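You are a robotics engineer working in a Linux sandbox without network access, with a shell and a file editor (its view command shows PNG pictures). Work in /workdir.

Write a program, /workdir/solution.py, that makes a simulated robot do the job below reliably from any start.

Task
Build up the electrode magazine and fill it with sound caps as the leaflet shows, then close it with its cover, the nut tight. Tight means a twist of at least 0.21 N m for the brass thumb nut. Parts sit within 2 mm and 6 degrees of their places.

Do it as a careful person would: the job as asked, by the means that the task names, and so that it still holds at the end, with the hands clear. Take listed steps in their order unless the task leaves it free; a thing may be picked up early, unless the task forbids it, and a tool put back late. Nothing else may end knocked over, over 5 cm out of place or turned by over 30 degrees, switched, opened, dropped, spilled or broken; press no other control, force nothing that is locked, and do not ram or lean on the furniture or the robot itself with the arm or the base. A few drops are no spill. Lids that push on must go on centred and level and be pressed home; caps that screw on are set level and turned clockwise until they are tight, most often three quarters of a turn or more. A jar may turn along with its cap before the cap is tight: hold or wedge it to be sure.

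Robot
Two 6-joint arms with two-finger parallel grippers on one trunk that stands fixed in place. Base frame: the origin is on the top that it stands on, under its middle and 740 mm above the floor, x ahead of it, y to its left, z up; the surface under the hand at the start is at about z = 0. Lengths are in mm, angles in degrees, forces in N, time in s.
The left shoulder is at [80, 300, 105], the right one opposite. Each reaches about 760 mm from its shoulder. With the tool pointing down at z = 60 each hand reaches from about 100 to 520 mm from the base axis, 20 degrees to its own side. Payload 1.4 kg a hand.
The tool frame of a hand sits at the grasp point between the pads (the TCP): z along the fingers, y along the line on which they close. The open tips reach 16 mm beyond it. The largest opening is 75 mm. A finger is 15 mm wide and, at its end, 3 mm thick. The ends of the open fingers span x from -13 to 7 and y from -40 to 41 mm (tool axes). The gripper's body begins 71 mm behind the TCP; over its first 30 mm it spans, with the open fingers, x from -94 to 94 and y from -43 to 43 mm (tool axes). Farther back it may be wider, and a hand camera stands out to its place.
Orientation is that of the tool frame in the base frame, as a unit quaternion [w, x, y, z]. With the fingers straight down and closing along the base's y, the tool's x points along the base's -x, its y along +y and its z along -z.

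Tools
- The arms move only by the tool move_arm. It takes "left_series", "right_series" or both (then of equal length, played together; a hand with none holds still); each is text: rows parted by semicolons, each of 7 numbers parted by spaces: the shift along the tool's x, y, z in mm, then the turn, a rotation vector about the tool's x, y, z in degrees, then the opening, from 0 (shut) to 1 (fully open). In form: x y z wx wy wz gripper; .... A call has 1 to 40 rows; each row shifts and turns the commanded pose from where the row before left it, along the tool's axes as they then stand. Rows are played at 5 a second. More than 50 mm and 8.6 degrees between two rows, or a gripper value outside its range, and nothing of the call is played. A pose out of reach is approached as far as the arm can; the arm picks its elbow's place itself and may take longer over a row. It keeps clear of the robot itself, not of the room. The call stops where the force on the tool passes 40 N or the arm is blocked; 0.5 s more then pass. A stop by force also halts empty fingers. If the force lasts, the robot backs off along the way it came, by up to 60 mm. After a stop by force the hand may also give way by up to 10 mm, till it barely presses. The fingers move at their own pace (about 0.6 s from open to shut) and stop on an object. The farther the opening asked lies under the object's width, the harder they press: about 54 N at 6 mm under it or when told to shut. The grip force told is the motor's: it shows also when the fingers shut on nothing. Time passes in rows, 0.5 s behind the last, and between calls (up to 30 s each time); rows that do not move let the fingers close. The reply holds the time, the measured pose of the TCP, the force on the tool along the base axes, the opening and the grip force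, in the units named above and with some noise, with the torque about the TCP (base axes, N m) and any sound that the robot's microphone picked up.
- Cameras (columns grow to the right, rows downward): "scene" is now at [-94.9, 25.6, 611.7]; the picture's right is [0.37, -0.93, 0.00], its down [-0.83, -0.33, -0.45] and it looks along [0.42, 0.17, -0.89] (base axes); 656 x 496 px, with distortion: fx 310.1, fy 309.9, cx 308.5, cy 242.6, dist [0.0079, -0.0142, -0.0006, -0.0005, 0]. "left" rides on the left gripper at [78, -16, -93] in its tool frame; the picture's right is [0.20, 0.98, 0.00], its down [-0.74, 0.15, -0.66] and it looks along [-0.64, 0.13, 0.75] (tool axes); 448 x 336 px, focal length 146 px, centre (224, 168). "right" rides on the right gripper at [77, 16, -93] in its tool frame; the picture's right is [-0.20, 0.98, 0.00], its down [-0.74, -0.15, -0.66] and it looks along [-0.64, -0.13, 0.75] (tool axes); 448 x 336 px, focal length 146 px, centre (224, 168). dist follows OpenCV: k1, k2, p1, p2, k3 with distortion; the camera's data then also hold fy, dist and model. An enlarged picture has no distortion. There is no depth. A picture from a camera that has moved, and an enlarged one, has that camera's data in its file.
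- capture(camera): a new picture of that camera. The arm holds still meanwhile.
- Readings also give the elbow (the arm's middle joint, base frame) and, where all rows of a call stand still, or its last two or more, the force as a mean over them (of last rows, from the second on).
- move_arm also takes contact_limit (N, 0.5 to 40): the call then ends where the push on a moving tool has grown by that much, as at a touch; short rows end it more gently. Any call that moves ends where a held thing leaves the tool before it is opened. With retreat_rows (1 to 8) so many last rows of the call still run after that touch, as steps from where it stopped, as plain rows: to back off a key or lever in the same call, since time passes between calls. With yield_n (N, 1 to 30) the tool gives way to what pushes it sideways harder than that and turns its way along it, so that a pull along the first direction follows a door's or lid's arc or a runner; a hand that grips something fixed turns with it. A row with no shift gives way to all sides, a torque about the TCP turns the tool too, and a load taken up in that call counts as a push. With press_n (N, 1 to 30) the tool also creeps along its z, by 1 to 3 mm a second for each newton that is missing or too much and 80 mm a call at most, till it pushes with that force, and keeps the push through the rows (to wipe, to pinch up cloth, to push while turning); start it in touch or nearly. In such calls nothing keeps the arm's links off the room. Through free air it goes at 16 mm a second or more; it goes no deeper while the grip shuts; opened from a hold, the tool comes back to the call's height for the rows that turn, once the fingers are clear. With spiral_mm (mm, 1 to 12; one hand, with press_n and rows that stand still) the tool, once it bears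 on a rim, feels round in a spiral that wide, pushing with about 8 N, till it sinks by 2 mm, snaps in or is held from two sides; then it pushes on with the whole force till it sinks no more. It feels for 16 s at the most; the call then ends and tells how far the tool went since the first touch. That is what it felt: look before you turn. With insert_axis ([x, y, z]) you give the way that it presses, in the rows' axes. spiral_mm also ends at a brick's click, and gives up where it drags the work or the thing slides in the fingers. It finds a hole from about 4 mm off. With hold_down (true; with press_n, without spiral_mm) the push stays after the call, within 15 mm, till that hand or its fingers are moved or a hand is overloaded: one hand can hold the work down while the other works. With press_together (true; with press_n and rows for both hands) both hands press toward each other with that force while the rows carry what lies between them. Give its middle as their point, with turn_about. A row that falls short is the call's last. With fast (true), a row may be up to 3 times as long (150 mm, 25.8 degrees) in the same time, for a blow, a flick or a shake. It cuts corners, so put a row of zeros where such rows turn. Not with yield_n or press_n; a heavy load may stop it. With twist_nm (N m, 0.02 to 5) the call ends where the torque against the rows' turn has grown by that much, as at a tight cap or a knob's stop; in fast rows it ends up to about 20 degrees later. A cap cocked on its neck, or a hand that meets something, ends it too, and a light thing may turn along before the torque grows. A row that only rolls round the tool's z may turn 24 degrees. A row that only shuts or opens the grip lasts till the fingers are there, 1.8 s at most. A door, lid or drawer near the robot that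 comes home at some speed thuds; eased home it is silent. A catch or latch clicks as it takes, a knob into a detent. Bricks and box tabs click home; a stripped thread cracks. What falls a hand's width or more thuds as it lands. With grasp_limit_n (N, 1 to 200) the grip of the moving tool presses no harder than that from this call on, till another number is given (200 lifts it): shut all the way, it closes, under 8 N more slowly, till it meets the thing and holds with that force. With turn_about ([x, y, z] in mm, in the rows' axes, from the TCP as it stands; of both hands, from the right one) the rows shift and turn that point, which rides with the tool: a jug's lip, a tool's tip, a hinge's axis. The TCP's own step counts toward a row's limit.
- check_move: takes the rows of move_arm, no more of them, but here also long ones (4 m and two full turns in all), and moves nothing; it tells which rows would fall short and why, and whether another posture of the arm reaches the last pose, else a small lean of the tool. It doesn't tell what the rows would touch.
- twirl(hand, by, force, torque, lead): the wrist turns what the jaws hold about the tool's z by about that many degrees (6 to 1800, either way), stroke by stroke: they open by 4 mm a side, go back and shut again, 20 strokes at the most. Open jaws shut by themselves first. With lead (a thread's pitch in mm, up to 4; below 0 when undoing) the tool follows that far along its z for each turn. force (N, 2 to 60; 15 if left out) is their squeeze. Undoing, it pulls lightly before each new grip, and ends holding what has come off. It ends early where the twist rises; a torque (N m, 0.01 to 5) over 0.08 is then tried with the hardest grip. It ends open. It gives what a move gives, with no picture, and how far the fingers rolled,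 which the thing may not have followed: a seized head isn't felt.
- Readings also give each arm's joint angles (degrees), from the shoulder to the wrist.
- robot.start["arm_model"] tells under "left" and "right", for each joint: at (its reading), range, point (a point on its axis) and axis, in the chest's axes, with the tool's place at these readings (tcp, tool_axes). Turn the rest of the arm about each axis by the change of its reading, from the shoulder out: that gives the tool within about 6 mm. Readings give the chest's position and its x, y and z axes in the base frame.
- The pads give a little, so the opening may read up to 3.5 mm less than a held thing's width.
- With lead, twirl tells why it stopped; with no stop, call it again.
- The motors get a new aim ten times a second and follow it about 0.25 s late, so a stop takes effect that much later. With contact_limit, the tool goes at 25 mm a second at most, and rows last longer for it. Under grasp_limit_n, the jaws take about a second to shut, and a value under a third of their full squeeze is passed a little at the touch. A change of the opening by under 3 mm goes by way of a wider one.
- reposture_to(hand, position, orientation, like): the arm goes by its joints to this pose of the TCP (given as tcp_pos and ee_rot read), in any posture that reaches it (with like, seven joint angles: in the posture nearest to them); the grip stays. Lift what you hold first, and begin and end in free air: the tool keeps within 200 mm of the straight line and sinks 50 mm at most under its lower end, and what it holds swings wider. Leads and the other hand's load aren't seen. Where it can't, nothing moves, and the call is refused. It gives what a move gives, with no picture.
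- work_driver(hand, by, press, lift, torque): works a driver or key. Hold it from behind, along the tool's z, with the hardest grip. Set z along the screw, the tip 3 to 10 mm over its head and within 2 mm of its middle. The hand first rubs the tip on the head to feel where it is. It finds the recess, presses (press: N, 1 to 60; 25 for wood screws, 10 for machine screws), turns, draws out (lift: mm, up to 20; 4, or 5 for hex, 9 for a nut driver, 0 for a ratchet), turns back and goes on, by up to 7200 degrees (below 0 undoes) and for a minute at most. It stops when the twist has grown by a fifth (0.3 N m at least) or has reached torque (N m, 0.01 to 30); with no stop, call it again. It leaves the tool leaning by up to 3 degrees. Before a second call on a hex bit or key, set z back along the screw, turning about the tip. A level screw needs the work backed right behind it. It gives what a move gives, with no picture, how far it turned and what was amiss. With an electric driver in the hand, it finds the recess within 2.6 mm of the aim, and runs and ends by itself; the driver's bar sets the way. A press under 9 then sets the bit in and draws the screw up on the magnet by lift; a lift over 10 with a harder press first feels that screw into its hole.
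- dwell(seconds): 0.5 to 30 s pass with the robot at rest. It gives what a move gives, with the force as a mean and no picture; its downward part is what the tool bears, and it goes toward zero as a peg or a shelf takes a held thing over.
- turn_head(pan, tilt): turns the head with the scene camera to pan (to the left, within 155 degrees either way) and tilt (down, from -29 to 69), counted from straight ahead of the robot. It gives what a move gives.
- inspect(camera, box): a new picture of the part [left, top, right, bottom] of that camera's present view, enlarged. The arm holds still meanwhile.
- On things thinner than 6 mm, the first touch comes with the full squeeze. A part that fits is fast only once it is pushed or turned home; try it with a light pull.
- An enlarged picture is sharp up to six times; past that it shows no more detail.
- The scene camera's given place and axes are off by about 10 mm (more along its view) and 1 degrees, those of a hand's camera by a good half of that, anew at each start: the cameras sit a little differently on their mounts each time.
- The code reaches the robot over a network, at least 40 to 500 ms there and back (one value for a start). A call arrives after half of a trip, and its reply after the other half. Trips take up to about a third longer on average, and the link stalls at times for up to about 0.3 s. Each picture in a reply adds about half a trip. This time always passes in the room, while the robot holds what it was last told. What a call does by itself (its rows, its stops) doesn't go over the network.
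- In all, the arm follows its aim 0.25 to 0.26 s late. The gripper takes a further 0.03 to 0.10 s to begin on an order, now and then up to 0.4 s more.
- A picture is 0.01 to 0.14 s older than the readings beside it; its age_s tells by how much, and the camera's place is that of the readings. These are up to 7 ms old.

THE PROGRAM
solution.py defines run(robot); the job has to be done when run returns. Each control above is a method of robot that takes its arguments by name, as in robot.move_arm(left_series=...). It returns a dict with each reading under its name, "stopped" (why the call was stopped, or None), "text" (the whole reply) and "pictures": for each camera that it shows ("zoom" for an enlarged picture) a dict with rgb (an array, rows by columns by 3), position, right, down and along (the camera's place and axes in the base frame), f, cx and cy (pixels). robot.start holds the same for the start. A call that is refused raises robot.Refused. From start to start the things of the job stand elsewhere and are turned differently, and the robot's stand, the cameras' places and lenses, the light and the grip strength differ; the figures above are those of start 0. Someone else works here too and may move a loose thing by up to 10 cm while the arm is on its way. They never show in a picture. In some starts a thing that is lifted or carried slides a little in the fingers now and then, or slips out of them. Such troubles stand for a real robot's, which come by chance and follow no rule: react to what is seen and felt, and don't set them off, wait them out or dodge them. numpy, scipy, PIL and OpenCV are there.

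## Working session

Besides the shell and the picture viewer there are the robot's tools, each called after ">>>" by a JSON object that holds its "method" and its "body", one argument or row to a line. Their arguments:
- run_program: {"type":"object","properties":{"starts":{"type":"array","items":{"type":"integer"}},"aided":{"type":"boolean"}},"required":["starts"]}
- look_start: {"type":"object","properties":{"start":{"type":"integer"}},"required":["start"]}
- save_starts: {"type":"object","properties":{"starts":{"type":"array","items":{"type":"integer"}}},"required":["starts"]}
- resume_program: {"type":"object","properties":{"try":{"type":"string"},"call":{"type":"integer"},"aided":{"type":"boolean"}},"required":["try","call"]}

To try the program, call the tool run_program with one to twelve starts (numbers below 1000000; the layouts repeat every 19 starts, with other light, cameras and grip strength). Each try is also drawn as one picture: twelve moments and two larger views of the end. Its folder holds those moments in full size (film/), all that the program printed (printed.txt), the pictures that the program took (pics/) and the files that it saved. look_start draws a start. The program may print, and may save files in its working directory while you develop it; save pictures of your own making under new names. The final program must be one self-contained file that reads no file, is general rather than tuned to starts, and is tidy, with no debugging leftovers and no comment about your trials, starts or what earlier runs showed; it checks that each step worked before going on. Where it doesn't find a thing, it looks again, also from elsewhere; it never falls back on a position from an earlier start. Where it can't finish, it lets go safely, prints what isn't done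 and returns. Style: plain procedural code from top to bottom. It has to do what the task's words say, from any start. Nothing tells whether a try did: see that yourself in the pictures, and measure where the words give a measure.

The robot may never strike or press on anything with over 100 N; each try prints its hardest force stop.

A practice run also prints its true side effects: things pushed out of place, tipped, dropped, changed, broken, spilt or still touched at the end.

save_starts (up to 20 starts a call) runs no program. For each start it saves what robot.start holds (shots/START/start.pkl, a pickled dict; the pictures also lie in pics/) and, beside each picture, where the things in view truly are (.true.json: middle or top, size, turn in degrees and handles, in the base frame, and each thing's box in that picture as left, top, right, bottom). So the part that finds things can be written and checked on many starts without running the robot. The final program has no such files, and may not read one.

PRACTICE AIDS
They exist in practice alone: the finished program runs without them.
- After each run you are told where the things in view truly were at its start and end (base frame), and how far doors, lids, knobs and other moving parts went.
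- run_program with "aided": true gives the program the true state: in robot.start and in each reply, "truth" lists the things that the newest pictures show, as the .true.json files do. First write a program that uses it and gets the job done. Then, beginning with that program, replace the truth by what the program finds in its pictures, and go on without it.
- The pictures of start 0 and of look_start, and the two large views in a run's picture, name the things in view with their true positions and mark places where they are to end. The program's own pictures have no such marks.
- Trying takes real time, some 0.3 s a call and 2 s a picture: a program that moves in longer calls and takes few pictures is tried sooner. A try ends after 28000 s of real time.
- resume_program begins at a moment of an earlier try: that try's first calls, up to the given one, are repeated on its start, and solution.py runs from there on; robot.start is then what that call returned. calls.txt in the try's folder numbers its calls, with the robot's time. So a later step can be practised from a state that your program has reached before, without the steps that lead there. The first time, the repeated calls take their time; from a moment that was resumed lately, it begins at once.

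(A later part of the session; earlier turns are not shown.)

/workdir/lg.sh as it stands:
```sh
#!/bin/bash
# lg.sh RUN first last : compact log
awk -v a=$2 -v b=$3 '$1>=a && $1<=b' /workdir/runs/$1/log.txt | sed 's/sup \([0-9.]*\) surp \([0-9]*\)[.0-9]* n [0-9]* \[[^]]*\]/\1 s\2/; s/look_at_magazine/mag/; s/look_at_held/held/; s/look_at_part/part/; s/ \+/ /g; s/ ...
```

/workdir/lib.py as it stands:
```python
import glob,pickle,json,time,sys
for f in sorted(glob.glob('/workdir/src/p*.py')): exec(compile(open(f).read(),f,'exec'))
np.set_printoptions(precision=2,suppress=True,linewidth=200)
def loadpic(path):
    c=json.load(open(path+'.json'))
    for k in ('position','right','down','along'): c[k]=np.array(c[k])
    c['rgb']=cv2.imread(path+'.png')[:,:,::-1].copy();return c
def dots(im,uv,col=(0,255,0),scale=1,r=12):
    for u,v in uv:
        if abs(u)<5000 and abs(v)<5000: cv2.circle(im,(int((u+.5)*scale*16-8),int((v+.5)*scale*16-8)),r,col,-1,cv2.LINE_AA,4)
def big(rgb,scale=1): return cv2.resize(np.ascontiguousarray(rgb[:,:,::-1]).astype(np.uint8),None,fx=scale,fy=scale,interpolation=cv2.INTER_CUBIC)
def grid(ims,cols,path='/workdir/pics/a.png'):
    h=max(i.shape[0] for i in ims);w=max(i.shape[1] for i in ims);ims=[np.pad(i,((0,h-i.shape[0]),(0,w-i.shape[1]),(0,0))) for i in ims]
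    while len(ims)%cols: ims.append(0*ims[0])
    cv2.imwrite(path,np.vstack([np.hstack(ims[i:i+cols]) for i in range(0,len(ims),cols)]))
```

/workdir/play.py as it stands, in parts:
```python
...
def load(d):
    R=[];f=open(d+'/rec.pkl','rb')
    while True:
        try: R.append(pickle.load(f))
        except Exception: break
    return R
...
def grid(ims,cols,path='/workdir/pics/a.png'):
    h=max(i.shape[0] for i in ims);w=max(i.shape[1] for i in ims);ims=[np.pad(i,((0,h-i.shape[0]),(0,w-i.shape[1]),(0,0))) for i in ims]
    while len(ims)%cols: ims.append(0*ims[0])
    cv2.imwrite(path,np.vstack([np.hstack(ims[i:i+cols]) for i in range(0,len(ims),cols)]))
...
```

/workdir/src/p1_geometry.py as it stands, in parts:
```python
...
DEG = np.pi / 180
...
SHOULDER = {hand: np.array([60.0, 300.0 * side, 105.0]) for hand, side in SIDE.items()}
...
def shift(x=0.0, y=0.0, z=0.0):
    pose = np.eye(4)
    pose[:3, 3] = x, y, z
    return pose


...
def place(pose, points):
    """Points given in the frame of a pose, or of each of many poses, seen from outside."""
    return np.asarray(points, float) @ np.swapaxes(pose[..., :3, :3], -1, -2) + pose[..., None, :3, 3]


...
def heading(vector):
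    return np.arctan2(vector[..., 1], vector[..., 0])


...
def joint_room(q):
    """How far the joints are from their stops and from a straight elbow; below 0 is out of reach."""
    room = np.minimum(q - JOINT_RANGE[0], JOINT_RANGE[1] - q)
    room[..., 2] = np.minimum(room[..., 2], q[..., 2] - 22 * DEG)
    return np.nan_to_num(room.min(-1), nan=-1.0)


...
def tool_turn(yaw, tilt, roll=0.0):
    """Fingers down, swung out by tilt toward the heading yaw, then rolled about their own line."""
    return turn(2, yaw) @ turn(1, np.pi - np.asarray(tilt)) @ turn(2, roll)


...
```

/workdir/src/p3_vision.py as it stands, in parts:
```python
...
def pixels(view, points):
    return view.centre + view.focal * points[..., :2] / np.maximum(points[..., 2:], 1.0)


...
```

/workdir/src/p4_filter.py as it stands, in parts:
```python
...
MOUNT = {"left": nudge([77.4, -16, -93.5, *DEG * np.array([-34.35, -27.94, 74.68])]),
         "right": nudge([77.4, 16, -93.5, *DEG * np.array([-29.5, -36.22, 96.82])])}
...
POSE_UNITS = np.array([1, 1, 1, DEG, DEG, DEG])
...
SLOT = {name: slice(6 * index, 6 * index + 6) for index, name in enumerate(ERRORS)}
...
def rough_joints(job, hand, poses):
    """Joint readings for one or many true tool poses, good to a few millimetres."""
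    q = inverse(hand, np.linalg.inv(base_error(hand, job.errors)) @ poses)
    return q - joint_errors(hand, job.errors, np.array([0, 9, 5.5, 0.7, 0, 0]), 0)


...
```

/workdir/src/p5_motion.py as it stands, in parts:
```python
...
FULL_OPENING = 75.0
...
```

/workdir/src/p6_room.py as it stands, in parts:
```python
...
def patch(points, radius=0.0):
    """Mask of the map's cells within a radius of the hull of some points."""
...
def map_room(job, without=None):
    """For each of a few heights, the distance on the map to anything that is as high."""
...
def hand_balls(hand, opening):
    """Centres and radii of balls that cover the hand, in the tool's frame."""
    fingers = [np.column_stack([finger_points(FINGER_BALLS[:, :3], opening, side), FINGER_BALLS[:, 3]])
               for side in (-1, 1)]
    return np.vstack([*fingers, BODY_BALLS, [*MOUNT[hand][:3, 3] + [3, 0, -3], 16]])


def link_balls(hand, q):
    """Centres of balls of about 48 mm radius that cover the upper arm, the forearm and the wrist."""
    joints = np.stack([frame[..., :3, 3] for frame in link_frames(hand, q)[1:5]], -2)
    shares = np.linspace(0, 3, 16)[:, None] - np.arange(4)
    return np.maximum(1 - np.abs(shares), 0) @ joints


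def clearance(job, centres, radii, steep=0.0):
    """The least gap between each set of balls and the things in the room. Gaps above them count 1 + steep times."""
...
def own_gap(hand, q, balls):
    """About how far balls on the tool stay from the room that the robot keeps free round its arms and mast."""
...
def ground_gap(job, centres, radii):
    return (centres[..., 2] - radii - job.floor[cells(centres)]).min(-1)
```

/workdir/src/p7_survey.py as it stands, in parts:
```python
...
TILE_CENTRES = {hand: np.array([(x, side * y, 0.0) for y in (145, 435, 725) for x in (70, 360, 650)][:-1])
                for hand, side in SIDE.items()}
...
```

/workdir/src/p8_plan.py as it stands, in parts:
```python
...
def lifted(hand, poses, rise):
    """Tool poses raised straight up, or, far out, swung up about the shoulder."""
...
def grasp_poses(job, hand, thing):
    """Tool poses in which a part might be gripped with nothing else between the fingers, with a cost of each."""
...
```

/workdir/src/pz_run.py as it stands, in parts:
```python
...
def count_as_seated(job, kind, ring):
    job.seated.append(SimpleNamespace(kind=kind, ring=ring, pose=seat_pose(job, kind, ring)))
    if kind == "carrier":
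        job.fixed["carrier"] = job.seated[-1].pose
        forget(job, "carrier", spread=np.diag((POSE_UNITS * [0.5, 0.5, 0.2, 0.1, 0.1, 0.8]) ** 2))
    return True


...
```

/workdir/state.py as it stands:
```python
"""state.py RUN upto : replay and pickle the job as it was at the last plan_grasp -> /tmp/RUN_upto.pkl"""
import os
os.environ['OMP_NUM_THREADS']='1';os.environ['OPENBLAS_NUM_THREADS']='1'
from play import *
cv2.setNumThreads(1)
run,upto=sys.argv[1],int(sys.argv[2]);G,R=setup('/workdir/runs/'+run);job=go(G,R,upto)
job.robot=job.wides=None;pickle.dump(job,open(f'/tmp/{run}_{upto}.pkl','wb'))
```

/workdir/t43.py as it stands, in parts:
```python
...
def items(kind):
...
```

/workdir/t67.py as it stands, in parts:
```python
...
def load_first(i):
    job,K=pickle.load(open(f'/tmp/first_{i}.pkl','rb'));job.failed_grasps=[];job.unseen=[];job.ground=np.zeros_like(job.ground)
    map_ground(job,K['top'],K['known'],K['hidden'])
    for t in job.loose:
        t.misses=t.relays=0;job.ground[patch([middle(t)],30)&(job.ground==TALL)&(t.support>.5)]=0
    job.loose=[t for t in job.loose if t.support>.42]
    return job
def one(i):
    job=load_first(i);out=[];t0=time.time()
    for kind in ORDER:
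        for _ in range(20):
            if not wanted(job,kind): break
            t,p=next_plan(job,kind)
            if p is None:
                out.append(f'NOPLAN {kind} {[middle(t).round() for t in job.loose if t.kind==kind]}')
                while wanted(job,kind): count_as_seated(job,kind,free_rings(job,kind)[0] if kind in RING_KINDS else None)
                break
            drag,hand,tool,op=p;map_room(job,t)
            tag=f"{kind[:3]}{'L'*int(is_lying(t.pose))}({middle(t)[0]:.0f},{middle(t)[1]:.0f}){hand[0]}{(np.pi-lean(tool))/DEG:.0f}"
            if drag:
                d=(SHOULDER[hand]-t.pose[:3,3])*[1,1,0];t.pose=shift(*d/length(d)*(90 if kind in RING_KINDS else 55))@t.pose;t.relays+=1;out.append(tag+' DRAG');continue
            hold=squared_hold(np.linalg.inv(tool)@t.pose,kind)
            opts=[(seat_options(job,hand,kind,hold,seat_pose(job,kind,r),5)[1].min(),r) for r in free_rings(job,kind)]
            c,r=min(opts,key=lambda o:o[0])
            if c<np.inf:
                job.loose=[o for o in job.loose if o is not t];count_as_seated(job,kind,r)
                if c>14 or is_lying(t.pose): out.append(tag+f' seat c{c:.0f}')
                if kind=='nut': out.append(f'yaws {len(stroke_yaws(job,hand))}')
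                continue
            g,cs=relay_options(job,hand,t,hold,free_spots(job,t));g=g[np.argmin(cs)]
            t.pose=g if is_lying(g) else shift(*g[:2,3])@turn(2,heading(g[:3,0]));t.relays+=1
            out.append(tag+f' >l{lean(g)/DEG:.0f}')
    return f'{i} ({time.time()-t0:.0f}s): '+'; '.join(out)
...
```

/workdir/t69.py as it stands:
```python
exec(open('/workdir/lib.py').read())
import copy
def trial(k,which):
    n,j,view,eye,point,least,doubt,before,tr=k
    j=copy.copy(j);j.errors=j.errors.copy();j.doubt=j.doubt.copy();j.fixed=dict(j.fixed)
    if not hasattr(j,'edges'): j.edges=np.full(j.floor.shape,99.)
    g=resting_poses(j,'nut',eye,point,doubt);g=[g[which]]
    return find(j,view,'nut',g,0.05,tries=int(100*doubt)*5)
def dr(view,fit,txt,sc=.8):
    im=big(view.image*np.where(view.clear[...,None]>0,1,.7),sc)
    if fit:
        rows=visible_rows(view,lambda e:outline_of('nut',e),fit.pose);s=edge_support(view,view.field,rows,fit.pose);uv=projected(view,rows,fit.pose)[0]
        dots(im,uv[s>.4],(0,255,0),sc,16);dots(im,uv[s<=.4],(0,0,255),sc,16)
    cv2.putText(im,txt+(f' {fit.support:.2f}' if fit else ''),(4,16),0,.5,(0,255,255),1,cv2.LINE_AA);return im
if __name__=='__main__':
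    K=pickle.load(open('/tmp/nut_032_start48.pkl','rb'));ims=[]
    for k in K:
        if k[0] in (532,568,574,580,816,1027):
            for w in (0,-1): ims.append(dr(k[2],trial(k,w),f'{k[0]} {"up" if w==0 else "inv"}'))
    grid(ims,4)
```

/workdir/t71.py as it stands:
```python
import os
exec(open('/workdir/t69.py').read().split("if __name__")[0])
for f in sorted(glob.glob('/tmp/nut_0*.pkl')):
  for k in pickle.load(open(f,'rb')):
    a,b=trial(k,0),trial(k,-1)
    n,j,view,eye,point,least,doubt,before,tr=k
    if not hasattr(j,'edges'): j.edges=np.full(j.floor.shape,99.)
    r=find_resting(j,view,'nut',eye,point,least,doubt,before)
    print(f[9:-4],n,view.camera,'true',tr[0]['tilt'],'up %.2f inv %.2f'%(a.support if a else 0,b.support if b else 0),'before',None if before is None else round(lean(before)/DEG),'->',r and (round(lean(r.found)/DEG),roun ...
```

View /workdir/pics/a.png

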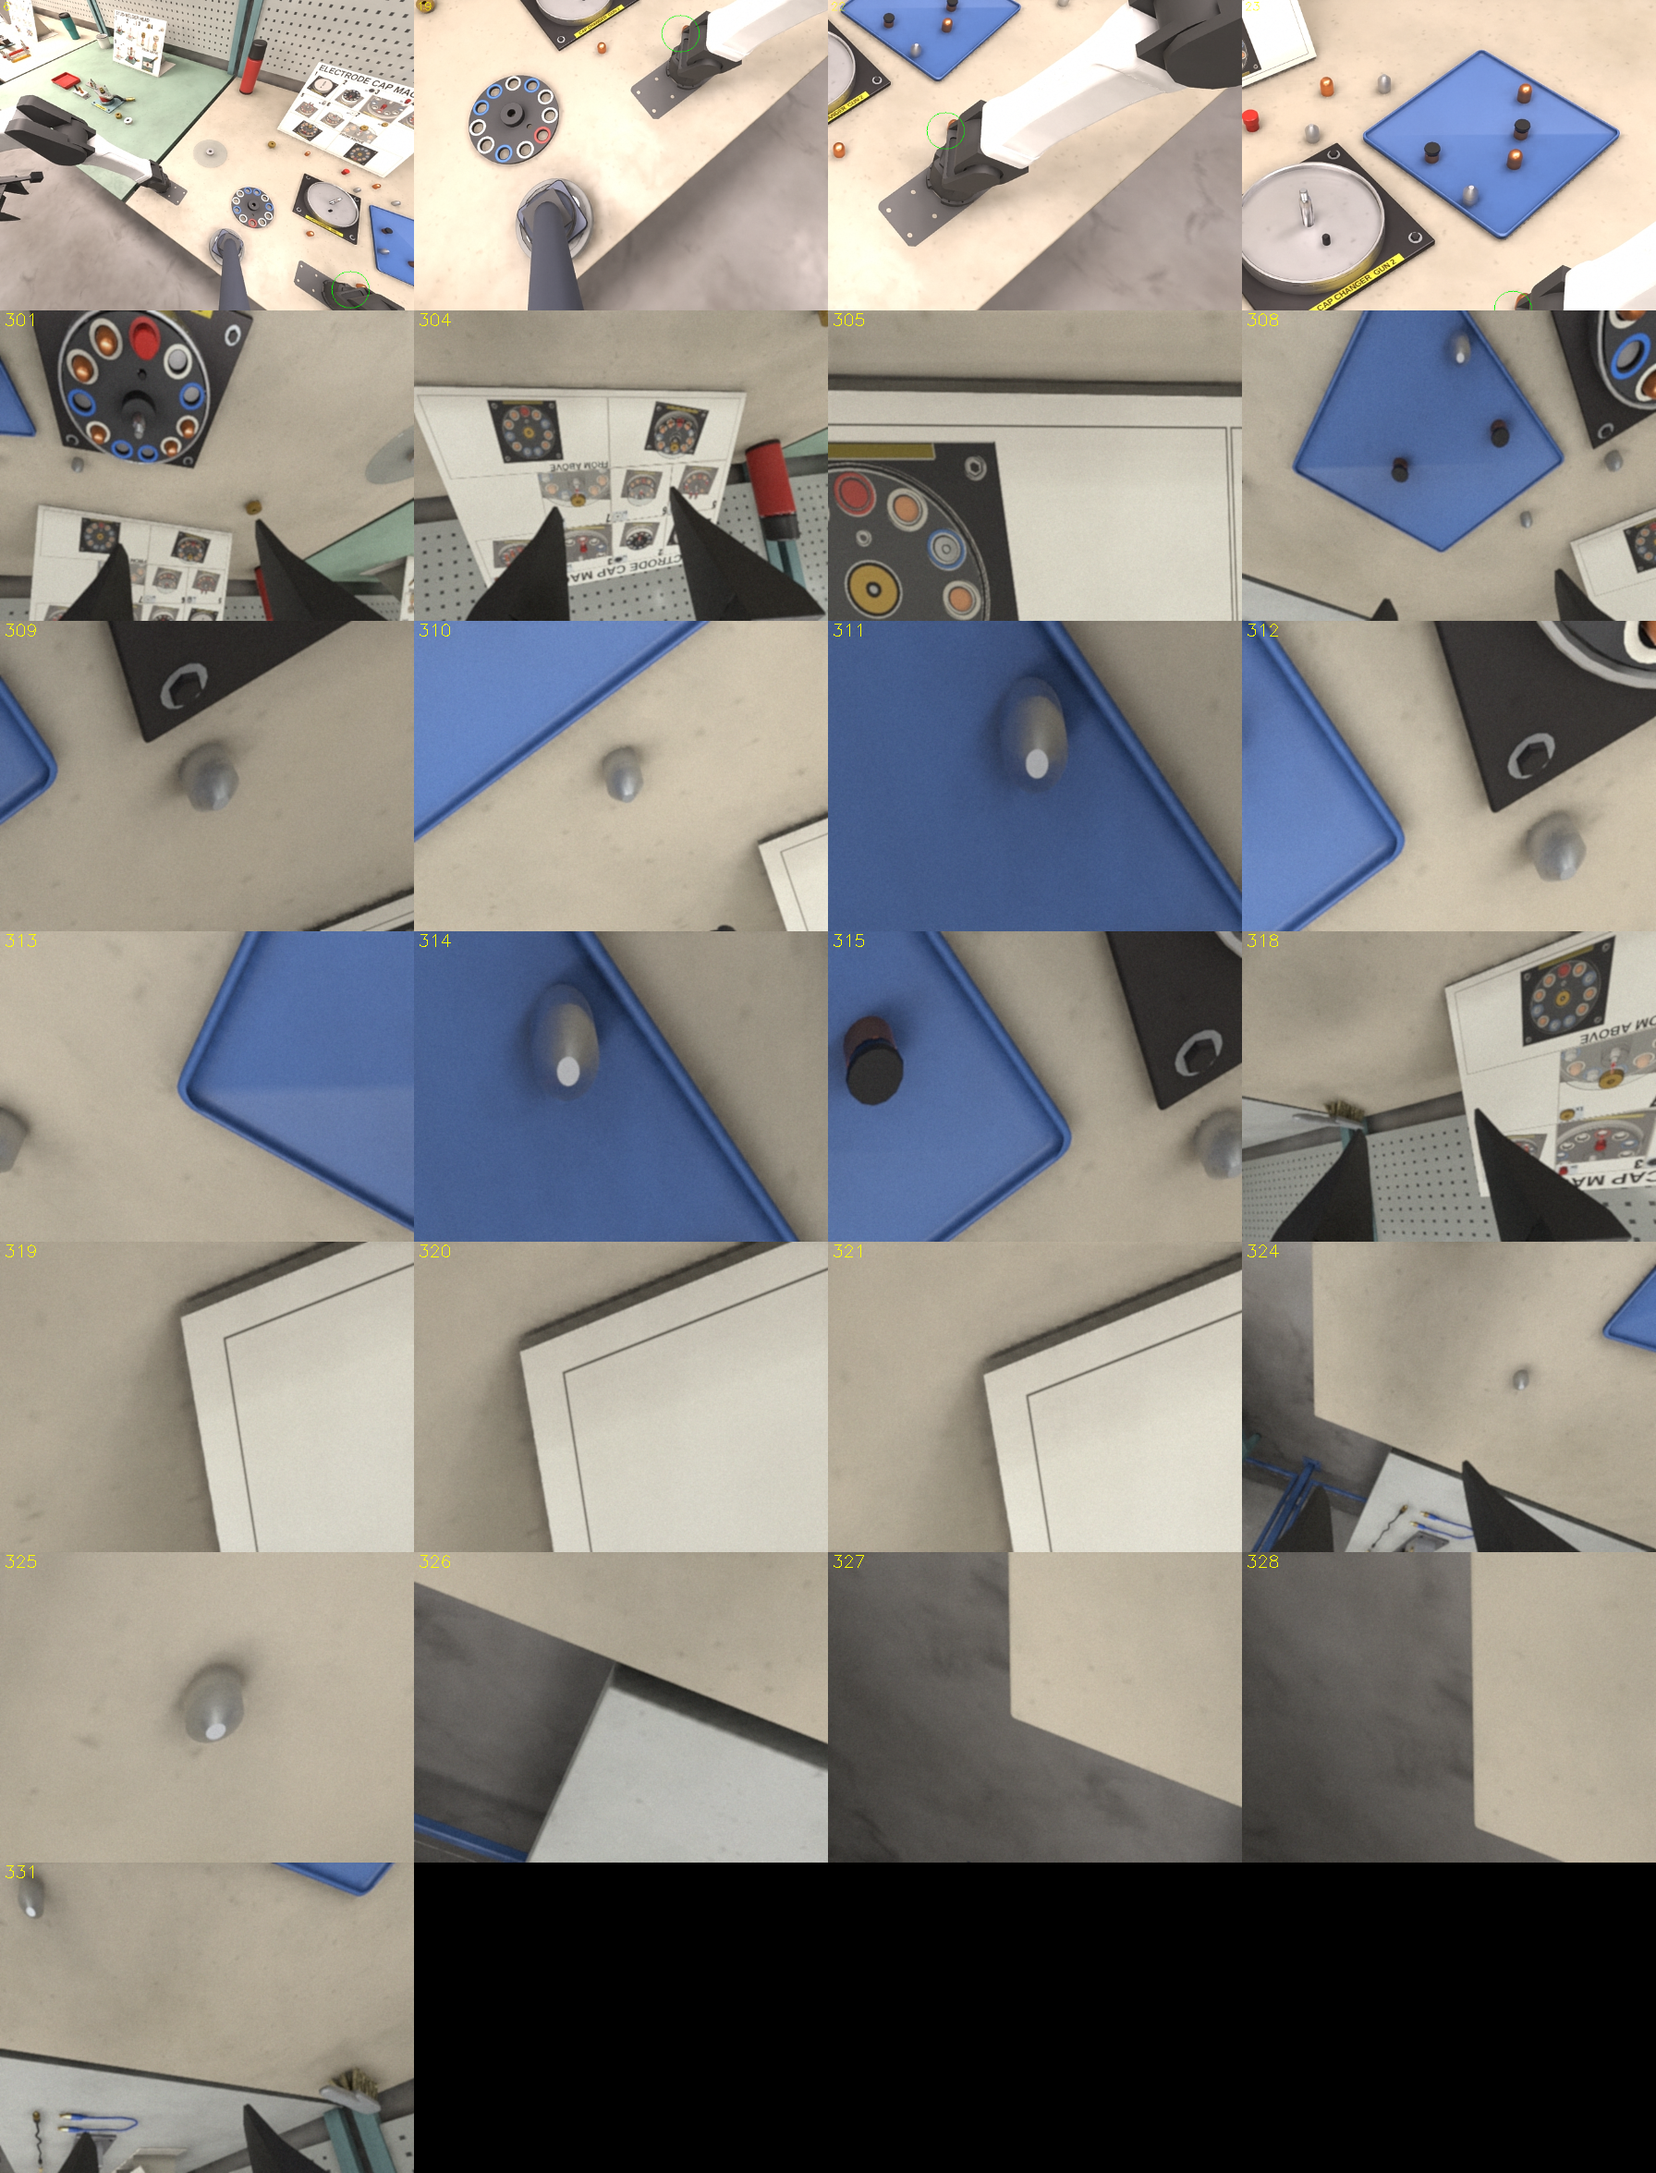

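```bash
cd /workdir && cat /tmp/o1 /tmp/o2; cat > t74.py <<'E'
exec(open('/workdir/t67.py').read().split("def one(i)")[0])
job=load_first(5);count_as_seated(job,'carrier',None)
print(job.fixed['housing'][:3,3], job.errors[SLOT['right','base']]/POSE_UNITS)
off=job.fixed['housing'][:3,3]-[315,-240,0]
t=SimpleNamespace(kind='copper',pose=shift(117,-353,0),support=1,misses=0,relays=0)
job.errors[:]=0
map_room(job,t)
hand='right';op=29;balls=hand_balls(hand,op)
for tilt in (-20,-30,-38,-45,-52,-58,-64):
    TILTS=(tilt,)
    tools,c0=grasp_poses(job,hand,t);R=[]
    for rise in (0,15,45):
        tl=lifted(hand,tools,rise);q=rough_joints(job,hand,tl);ok=np.isfinite(q).all(1);q=np.nan_to_num(q);c=place(tl,balls[:,:3])
        R.append([np.where(ok,joint_room(q)/DEG,-99),clearance(job,c,balls[:,3]+3*(balls[:,3]>10),1.5),ground_gap(job,c,balls[:,3]+2*(balls[:,3]>10)),clearance(job,link_balls(hand,q)[:,5:],48),own_gap(hand,q,balls)+12])
    R=np.min(R,0).T
    for i in np.argsort(-R.min(1))[:2]: print(tilt,R[i],(rough_joints(job,hand,tools[i])/DEG).round(),c0[i])
print(np.unique(job.ground[patch([(117,-353)],40)]))
E
python3 t74.py
```

```text
[(29, 'scene', 0), (498, 'left', 0), (520, 'left', 0)]
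[(29, 'scene', 0), (508, 'right', 0)]
[(29, 'scene', 0), (533, 'right', 0), (564, 'right', 0)]
[ 311.82 -244.58    0.  ] [0. 0. 0. 0. 0. 0.]
-20 [ 8.87  5.41 12.21 59.32  5.34] [-77. -13. 146.  66.  -8.  24.] 8.64
-20 [ 9.02  4.58 12.21 64.78  6.22] [-72. -11. 145.  66.  -7.  20.] 8.64
-30 [ 7.18  7.41 12.24 91.42  7.58] [-68.   2. 139.  68.  -7.  13.] 9.44
-30 [ 7.41  7.99 12.24 88.66  6.12] [-74.   1. 141.  67.  -9.  16.] 9.44
-38 [  5.93   7.99   6.88 100.47   6.13] [-76.  10. 138.  69. -10.  14.] 10.3104
-38 [ 5.46  8.26  6.88 87.98  7.6 ] [-69.  11. 136.  70.  -8.  11.] 10.3104
-45 [ 5.23  6.9  -7.54 97.4   5.35] [-84.  16. 137.  70. -13.  14.] 11.24
-45 [ 4.51  8.16 -7.54 87.17  6.22] [-77.  18. 135.  71. -11.  12.] 11.24
-52 [  3.94 -19.79 -21.9   12.71  -2.24] [ -1.  24. 134.  72.  14. -11.] 12.3264
-52 [  4.94 -19.79 -21.9   -0.17  -2.57] [  6.  23. 137.  71.  16. -13.] 12.3264
-58 [  2.76 -28.   -34.01  -5.32  -2.2 ] [ -1.  31. 132.  74.  15. -10.] 13.3824
-58 [  3.98 -28.   -34.01 -19.59  -3.58] [  7.  29. 135.  72.  17. -11.] 13.3824
-64 [  1.51 -32.46 -45.79 -24.04  -1.96] [ -0.  37. 130.  76.  15.  -8.] 14.5536
-64 [  2.92 -34.76 -45.79 -32.    -4.19] [  7.  36. 132.  74.  18.  -9.] 14.5536
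[0.]
```

```bash
cd /workdir && cat > t75.py <<'E'
exec(open('/workdir/t67.py').read().split("def one(i)")[0])
job=load_first(5);count_as_seated(job,'carrier',None);hand='right'
def vp(job, hand, centre, distances,tilts,rolls):
    yaw, tilt, roll, distance = (grid.ravel() for grid in np.meshgrid(
        heading(centre - SHOULDER[hand]) + DEG * np.arange(-60, 61, 20), DEG * np.array(tilts),
        DEG * np.array(rolls), distances))
    tools = tool_turn(yaw, tilt, roll)
    sight = tools[:, :3, :3] @ [-0.24, 0, 0.97]
    tools[:, :3, 3] = centre - tools[:, :3, :3] @ MOUNT[hand][:3, 3] - distance[:, None] * sight
    map_room(job)
    balls, q = hand_balls(hand, FULL_OPENING), rough_joints(job, hand, tools)
    centres = place(tools, balls[:, :3])
    a,b,c=(joint_room(q) > 6 * DEG),(clearance(job, centres, balls[:, 3]) > 45),(own_gap(hand, q, balls) > 30)
    u=a&b&c
    print(centre,distances,a.sum(),(a&b).sum(),u.sum())
    cost=(np.abs(q[:, 4:]).sum(1) + np.abs(distance - distances[1]) / 100)
    for i in np.flatnonzero(u)[np.argsort(cost[u])[:9:4]]:
        cam=tools[i]@MOUNT[hand];uv=pixels(job.lenses[hand],place(np.linalg.inv(cam),[(117,-353,11),(117,-420,11),(60,-450,11),(140,-300,11),(120,-230,11)]))
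        print('   ',(q[i]/DEG).round(),'tilt',round(tilt[i]/DEG),'roll',round(roll[i]/DEG),distance[i],cam[:3,3].round(),uv.round().astype(int).tolist())
for c in TILE_CENTRES[hand][[0,3]]:
    vp(job,hand,c,(300,360,430),np.arange(-10,46,11),(-50,0,50))
    vp(job,hand,c,(240,300,380),np.arange(-43,46,11),(-50,0,50))
for c in ((150,-390,0),(150,-300,0)):
    vp(job,hand,np.array(c,float),(200,250,320),np.arange(-43,46,11),(-50,0,50))
E
python3 t75.py
```

```text
[  70. -145.    0.] (300, 360, 430) 0 0 0
[  70. -145.    0.] (240, 300, 380) 48 13 9
    [ 77. -14. 114.  80.   0.  10.] tilt 1 roll 0 240 [  45. -201.  232.] [[26, -112], [-153, -337], [-456, -1096], [89, 2], [159, 58]]
    [ 68. -19. 117.  81.  -0.  32.] tilt 1 roll 50 240 [  23. -183.  232.] [[57, 55], [-21, 21], [-120, -98], [109, 94], [164, 102]]
    [ 52. -17. 118.  80. -23. -45.] tilt 23 roll 50 240 [ 150. -251.  200.] [[38, -809], [-6179, -36507], [1396, -41678], [102, -190], [183, 14]]
[  70. -435.    0.] (300, 360, 430) 0 0 0
[  70. -435.    0.] (240, 300, 380) 27 15 5
    [-84. -17. 115.  81.  -0. -19.] tilt 1 roll 0 240 [  45. -379.  232.] [[294, 24], [268, 91], [223, 104], [350, -51], [421, -289]]
    [-91. -30. 122.  80.  -8. -44.] tilt 12 roll 0 240 [  -3. -360.  216.] [[305, 58], [264, 104], [221, 101], [365, 19], [480, -134]]
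[ 150. -390.    0.] (200, 250, 320) 105 35 33
    [-48.  12. 108.  81.   1.  -3.] tilt -21 roll 0 200 [ 167. -407.  198.] [[226, 37], [194, 97], [141, 91], [279, -6], [321, -132]]
    [-37.  12. 108.  80.   4. -11.] tilt -21 roll 0 200 [ 172. -400.  198.] [[243, 37], [194, 82], [140, 53], [303, 19], [373, -75]]
    [-68.  -7. 120.  76.  -3.  17.] tilt -10 roll 0 200 [ 149. -376.  199.] [[197, 57], [208, 122], [172, 148], [211, -25], [160, -195]]
[ 150. -300.    0.] (200, 250, 320) 78 6 1
    [ 13. -12. 125.  77.  -2. -37.] tilt -10 roll -50 200 [ 153. -337.  196.] [[212, 22], [138, -58], [120, -270], [239, 85], [290, 109]]
```

```bash
cd /workdir && cat mkstate.py; cat dev/exp13.py | head -30; cat build.sh; cat /tmp/o1 /tmp/o2
```

```text
# mkstate.py RUN N : job state after call N of a recorded try -> dev/state.py (for resume_program)
from play import *
import base64,zlib
G,R=setup('/workdir/runs/'+sys.argv[1]);job=go(G,R,int(sys.argv[2]));job.robot=None;job.wides={};job.room=None
open('/workdir/dev/state.py','w').write("\n\nimport base64, zlib, pickle\ndef load_job(robot):\n    job = pickle.loads(zlib.decompress(base64.b64decode(%r)))\n    job.robot = robot; map_room(job); DEV.job = job; DEV.n = %s\n    return job\n"%(base64.b64encode(zlib.compress(pickle.dumps(job))),sys.argv[2]))
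print(os.path.getsize('/workdir/dev/state.py'))


def real_run(robot):
    job=load_job(robot);hand='right';arm=job.arms[hand];H=job.fixed['housing']
    hold0=shift(z=16+GRIP_HEIGHT['nut'])@turn(1,np.pi)
    def tool(yaw,z,hold=None): return H@shift(z=z)@turn(2,yaw)@np.linalg.inv(hold_of(job,hand) if hold is None else hold)
    def st(*a): r=DEV.reply;log(*a,'F',r[hand+'_contact_force'],'M',r[hand+'_torque'],'lag',(arm.command-arm.q)/DEG,'q6',arm.q[5]/DEG,'grip',r[hand+'_gripper_force'],arm.opening,'off',(np.linalg.inv(H)@tool_pose(job,hand)@hold0)[:3,3])
    z=66
    for k in range(3):
        follow(job,hand,[],32+16,rest=2)
        y=heading((np.linalg.inv(H)@tool_pose(job,hand)@hold0)[:3,0])%(2*np.pi)-2*np.pi
        follow(job,hand,[exact_joints(job,hand,tool(a,z,hold0)) for a in np.linspace(y,-130*DEG,12)],rest=2);y=-130*DEG
        lower(job,hand,hold0[:3,3],z)
        follow(job,hand,[],0,rest=2,grasp_limit_n=(12,25,200)[k]);st('shut')
        arm.seen=np.linalg.inv(tool_pose(job,hand)@camera_mount(job,hand))@H@shift(z=65)@turn(2,y)
        for j in range(12):
            follow(job,hand,[exact_joints(job,hand,tool(y-DEG*d,65)) for d in (4,8,12)],stride=5,rest=3);y-=12*DEG;st('more')
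            if j%4==3: look_at_magazine(job,hand);look_at_held(job,hand)
#!/bin/bash
cd /workdir; cat src/p*.py "$@" > solution.py; python3 -m py_compile solution.py; date
[(29, 'scene', 0), (498, 'left', 0), (520, 'left', 0)]
[(29, 'scene', 0), (508, 'right', 0)]
[(29, 'scene', 0), (533, 'right', 0), (564, 'right', 0)]
```

```bash
cd /workdir; ps aux | grep "t68" | head -4; ./lg.sh 032_start26 60 125 190 | head -70; ./lg.sh 032_start33 800 812 250; grep "MOVE_ARM" runs/032_start{19,25,33}/log.txt | cut -c1-420
```

```text
agent    11401  0.0  0.0   4320  2676 ?        S    05:47   0:00 grep t68
 61 78.9 mag -> 0.53 s3
 64 84.8 mag -> 0.60 s3
 67 89.5 mag -> 0.62 s4
 70 92.5 mag -> 0.61 s4
 73 95.5 mag -> 0.57 s6
 73 95.5 calibrate -> True zero [ 0. 0.9 0. -1.3 3.1 0.3] base [-5.8 0.7 0.8 0.2 -1.3 0.9] mount [ 4.6 5.4 8.3 -0.7 0.1 -0. ]
 73 95.5 plan_grasp -> carrier [110.7 148.4 12.5] lean 0.00 right tilt 8.00 q [79.3 42.4 66.7 72.5 3.6 96.2]
 73 95.5 approach right
 77 102.6 part -> 0.71 s0 carrier [111.2 148.3 12.5] lean 0.00 true [113, 148, 13] tilt 0
 78 104.8 move_tool -> True [30 16] miss [0. 0.8 1.6]
 79 104.8 part -> 0.68 s0 carrier [109.9 148.4 12.5] lean 0.00 true [113, 148, 13] tilt 0
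 80 106.6 move_tool -> True [6] miss [1.4 1.8 3. ]
 81 106.6 part -> 0.67 s0 carrier [109. 148.5 12.5] lean 0.00 true [113, 148, 13] tilt 0
 83 109.7 aim -> 2.18
 86 114.0 lower -> 1.28
 87 114.0 part -> 0.68 s0 carrier [109.3 147.9 12.4] lean 0.00 true [113, 148, 13] tilt 0
 87 114.0 approach -> there
 87 114.0 grip right
 89 117.9 move_tool -> True [12 45] miss [ 2. 2.9 -11.6]
 90 117.9 held -> 0.71 s5 rel [ -21.1 -416.2 32.6] lean 5.19 open 34.60 true [115, 152, 44] tilt 6
 90 117.9 grip -> True
 90 117.9 seat_part right
 90 117.9 put_in right
 90 117.9 line_up right
 93 122.5 mag -> 0.80 s1 rel [-2.4 0.1 94.6] lean 0.41 open 33.90 true [396, -155, 106] tilt 18
 94 122.5 held -> none rel [-2.4 0.1 94.5] lean 0.40 open 33.90 true [396, -155, 106] tilt 18
 95 122.5 held -> 0.75 s13 rel [-7.6 -1.9 94.7] lean 18.55 open 33.90 true [396, -155, 106] tilt 18
 95 122.5 line_up -> False
 95 122.5 put_in -> False
 95 122.5 seat_part -> False
 95 122.5 set_down right
 98 127.2 held -> 0.74 s0 rel [240.8 228.6 43.8] lean 0.15 open 33.90 true [384, -486, 55] tilt 1
 99 129.4 move_tool -> True [20 8 2] miss [2.3 0.1 1.4]
 102 133.5 lower -> 3.08
 102 133.5 let_go right
 104 136.9 move_tool -> True [12 25 45] miss [-1.1 0.6 -1. ]
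 104 136.9 let_go -> True
 104 136.9 set_down -> True
 105 144.8 survey
 801 1215.4 twist_felt -> 0.42
 802 1216.9 turn_hand -> True 0.59 q6 -91.70
 804 1219.4 twist_felt -> 0.50
 804 1219.4 tighten -> 0.40
 805 1219.4 mag -> 0.72 s4 rel [-0.7 -0.1 64.8] lean 0.04 open 31.10 true [336, 103, 74] tilt 0
 806 1219.4 held -> 0.52 s4 rel [ 0.5 -0.3 64.5] lean 1.05 open 31.10 true [336, 103, 74] tilt 0
 806 1219.4 run_down -> True
 806 1219.4 let_go left
 807 1221.7 MOVE_ARM ["left hand out of reach, approached as far as the arm can: row 1 (row 1: the arm can't take that pose from this posture; short by 0.0 mm and 3.0 degrees)", "left joints allow a turn about the tool's z of: [220, -20]"] [[-0.6, 0.
 809 1224.7 move_tool -> True [12 25 45] miss [ 1.8 -1.1 0.6]
 809 1224.7 let_go -> True
 809 1224.7 seat_part -> True
 811 1234.3 END 1994.50
runs/032_start19/log.txt: 576  696.2     MOVE_ARM ["left hand out of reach, approached as far as the arm can: row 1 (row 1: the arm can't take that pose from this posture; short by 0.0 mm and 4.0 degrees)", "left joints allow a turn about the tool's z of: [10.0, -230.0]"] [[-0.1, 0.1, 0.0], [-0.01, -0.01, 0.01]]
runs/032_start25/log.txt: 606  629.2     MOVE_ARM ["right hand out of reach, approached as far as the arm can: row 1 (row 1: the arm can't take that pose from this posture; short by 0.0 mm and 3.0 degrees)", "right joints allow a turn about the tool's z of: [10.0, -230.0]"] [[-0.1, 0.5, 0.1], [-0.04, 0.02, -0.01]]
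runs/032_start33/log.txt: 675  949.1     MOVE_ARM ["left hand out of reach, approached as far as the arm can: row 1 (row 1: the arm can't take that pose from this posture; short by 0.0 mm and 3.0 degrees)", "left joints allow a turn about the tool's z of: [10.0, -230.0]"] [[0.0, 0.0, 0.4], [0.03, 0.0, 0.01]]
runs/032_start33/log.txt: 807 1221.7     MOVE_ARM ["left hand out of reach, approached as far as the arm can: row 1 (row 1: the arm can't take that pose from this posture; short by 0.0 mm and 3.0 degrees)", "left joints allow a turn about the tool's z of: [220.0, -20.0]"] [[-0.6, 0.5, 0.9], [-0.02, -0.02, 0.0]]
```

```bash
cd /workdir && ls runs/032_start32; cat > t76.py <<'E'
import re,glob,numpy as np,pickle,collections
from play import load
np.set_printoptions(precision=2,suppress=True,linewidth=200)
rows=collections.defaultdict(list)
for d in sorted(glob.glob('/workdir/runs/03[12]_*')):
    R=load(d);last={}
    T=[t for r in R[-400:] if not isinstance(r[2],str) for t in r[2].get('truth') or []]
    car=[t for t in T if t['name']=='black cap carrier' and abs(t['centre'][2]-37)<1]
    if not car: continue
    c=car[-1];key=(round(c['centre'][0],-1)//20,round(c['centre'][1],-1)//20);caps={}
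    for t in T:
        v=np.array(t['centre'][:2])-c['centre'][:2]
        if abs(np.hypot(*v)-58)<5 and 34<=t['centre'][2]<=36.5:
            k=int(round((np.degrees(np.arctan2(v[1],v[0]))-c['yaw'])/(360/11)-.25))%11;caps[k]=t
    rows[round(c['centre'][0]/10)].append((d[-11:],c,caps))
for key,L in rows.items():
    print(key)
    P=np.array([t['centre'][:2] for _,c,caps in L for t in caps.values()]);yaw=round(L[0][1]['yaw']/45)*45
    best=None
    c0=np.mean([c['centre'][:2] for _,c,_ in L],0)
    ang=np.radians(yaw-90+np.arange(11)*360/11);ring=58*np.c_[np.cos(ang),np.sin(ang)]
    idx=np.argmin(np.linalg.norm(P[:,None]-c0-ring,axis=2),1);c1=(P-ring[idx]).mean(0);res=P-c1-ring[idx]
    tang=(res*np.c_[-np.sin(ang),np.cos(ang)][idx]).sum(1);rad=(res*ring[idx]/58).sum(1)
    print(' centre',c0,c1,'n',len(P),'tang',tang.mean().round(2),tang.std().round(2),'rad',rad.mean().round(2),rad.std().round(2),'worst',np.sort(np.linalg.norm(res,axis=1))[-6:],'tilts',collections.Counter(t['tilt'] for _,c,caps in L for t in caps.values()))
E
python3 t76.py
```

```text
calls.txt
film
film.png
log.txt
pics
printed.txt
rec.pkl
solution.py
26
 centre [ 264.5 -190. ] [ 264.59 -190.36] n 22 tang -0.29 0.4 rad -0.13 0.3 worst [0.63 0.75 0.75 0.76 0.88 1.16] tilts Counter({0: 22})
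37
 centre [371. 138.] [371.13 137.75] n 76 tang -0.31 0.67 rad -0.02 0.37 worst [1.41 1.42 1.57 1.58 1.89 1.94] tilts Counter({0: 76})
34
 centre [335.8 103. ] [335.77 102.56] n 53 tang -0.26 0.78 rad -0.03 0.35 worst [1.53 1.66 1.7  1.81 1.89 2.2 ] tilts Counter({0: 53})
39
 centre [ 392. -159.] [ 392.07 -159.13] n 64 tang 0.33 0.56 rad -0.03 0.37 worst [1.27 1.27 1.27 1.35 1.65 1.65] tilts Counter({0: 64})
31
 centre [ 314. -240.] [ 314.59 -239.95] n 22 tang 0.01 0.5 rad -0.11 0.32 worst [0.65 0.66 0.75 0.9  0.98 1.01] tilts Counter({0: 22})
32
 centre [ 315. -240.] [ 315.01 -239.98] n 21 tang 0.08 0.65 rad -0.03 0.39 worst [0.83 0.85 0.95 1.37 1.4  1.68] tilts Counter({0: 21})
```

```bash
cd /workdir && for r in 026 027 029 031 032; do python3 ev.py $r | python3 -c "
import sys
for l in sys.stdin:
    w=l.split();ev=[x for x in w[2:] if x.startswith(('SLIP','NOGRIP','lost','NOLINE'))]
    print(f'{int(w[0])%19:2d}','$r',w[0],*ev[:6])"; done | sort | awk 'NF>3'; cat /tmp/o1 /tmp/o2; python3 t71.py | grep "true 0"
```

```text
 1 027 1 NOLINE@320
 1 031 1 lost-sil@381 NOLINE@881
 3 027 3 SLIP-nut@310
 3 031 3 lost-cop@175
 4 031 4 lost-cop@300 lost-cop@956
 7 031 7 NOLINE@130 lost-sil@873
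 7 032 26 NOLINE@95
10 026 10 SLIP-CAR@156
10 031 10 SLIP-nut@535 NOGRIP-nut@535 lost-nut@565 lost-nut@647 lost-nut@707
10 032 48 NOGRIP-nut@540 SLIP-nut@541
12 027 12 SLIP-nut@465
12 031 12 lost-cop@196 NOGRIP-cov@656 SLIP-cov@657 NOGRIP-cov@721 SLIP-cov@722
14 027 14 SLIP-nut@445
14 031 14 lost-cop@444 NOLINE@540 NOLINE@636 lost-sil@750 lost-sil@1247 lost-sil@1306
16 031 16 lost-sil@636
17 027 17 SLIP-cov@93
17 031 17 lost-cop@124 lost-cop@501
18 032 37 lost-cop@179
[(29, 'scene', 0), (498, 'left', 0), (520, 'left', 0)]
[(29, 'scene', 0), (508, 'right', 0)]
[(30, 'scene', 0), (540, 'left', 0)]
[(29, 'scene', 0), (533, 'right', 0), (564, 'right', 0)]
[(29, 'scene', 0), (205, 'scene', 0), (573, 'left', 0)]
031_start10 29 scene true 0 up 0.74 inv 0.53 before None -> (0, np.float64(0.74))
032_start19 29 scene true 0 up 0.77 inv 0.53 before None -> (0, np.float64(0.77))
032_start19 498 left true 0 up 0.62 inv 0.22 before 0 -> (0, np.float64(0.62))
032_start19 520 left true 0 up 0.63 inv 0.20 before 0 -> (0, np.float64(0.63))
032_start21 29 scene true 0 up 0.75 inv 0.47 before None -> (0, np.float64(0.75))
032_start21 508 right true 0 up 0.57 inv 0.24 before 0 -> (0, np.float64(0.58))
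032_start25 29 scene true 0 up 0.77 inv 0.54 before None -> (0, np.float64(0.77))
032_start25 533 right true 0 up 0.63 inv 0.17 before 0 -> (0, np.float64(0.62))
032_start25 564 right true 0 up 0.58 inv 0.14 before 0 -> (0, np.float64(0.58))
032_start33 30 scene true 0 up 0.75 inv 0.23 before None -> (0, np.float64(0.75))
032_start33 540 left true 0 up 0.52 inv 0.20 before 0 -> (0, np.float64(0.52))
032_start37 29 scene true 0 up 0.73 inv 0.52 before None -> (0, np.float64(0.73))
032_start37 205 scene true 0 up 0.72 inv 0.52 before None -> (0, np.float64(0.72))
032_start37 573 left true 0 up 0.56 inv 0.19 before 0 -> (0, np.float64(0.55))
032_start48 29 scene true 0 up 0.75 inv 0.53 before None -> (0, np.float64(0.75))
032_start48 532 left true 0 up 0.67 inv 0.17 before 0 -> (0, np.float64(0.67))
```

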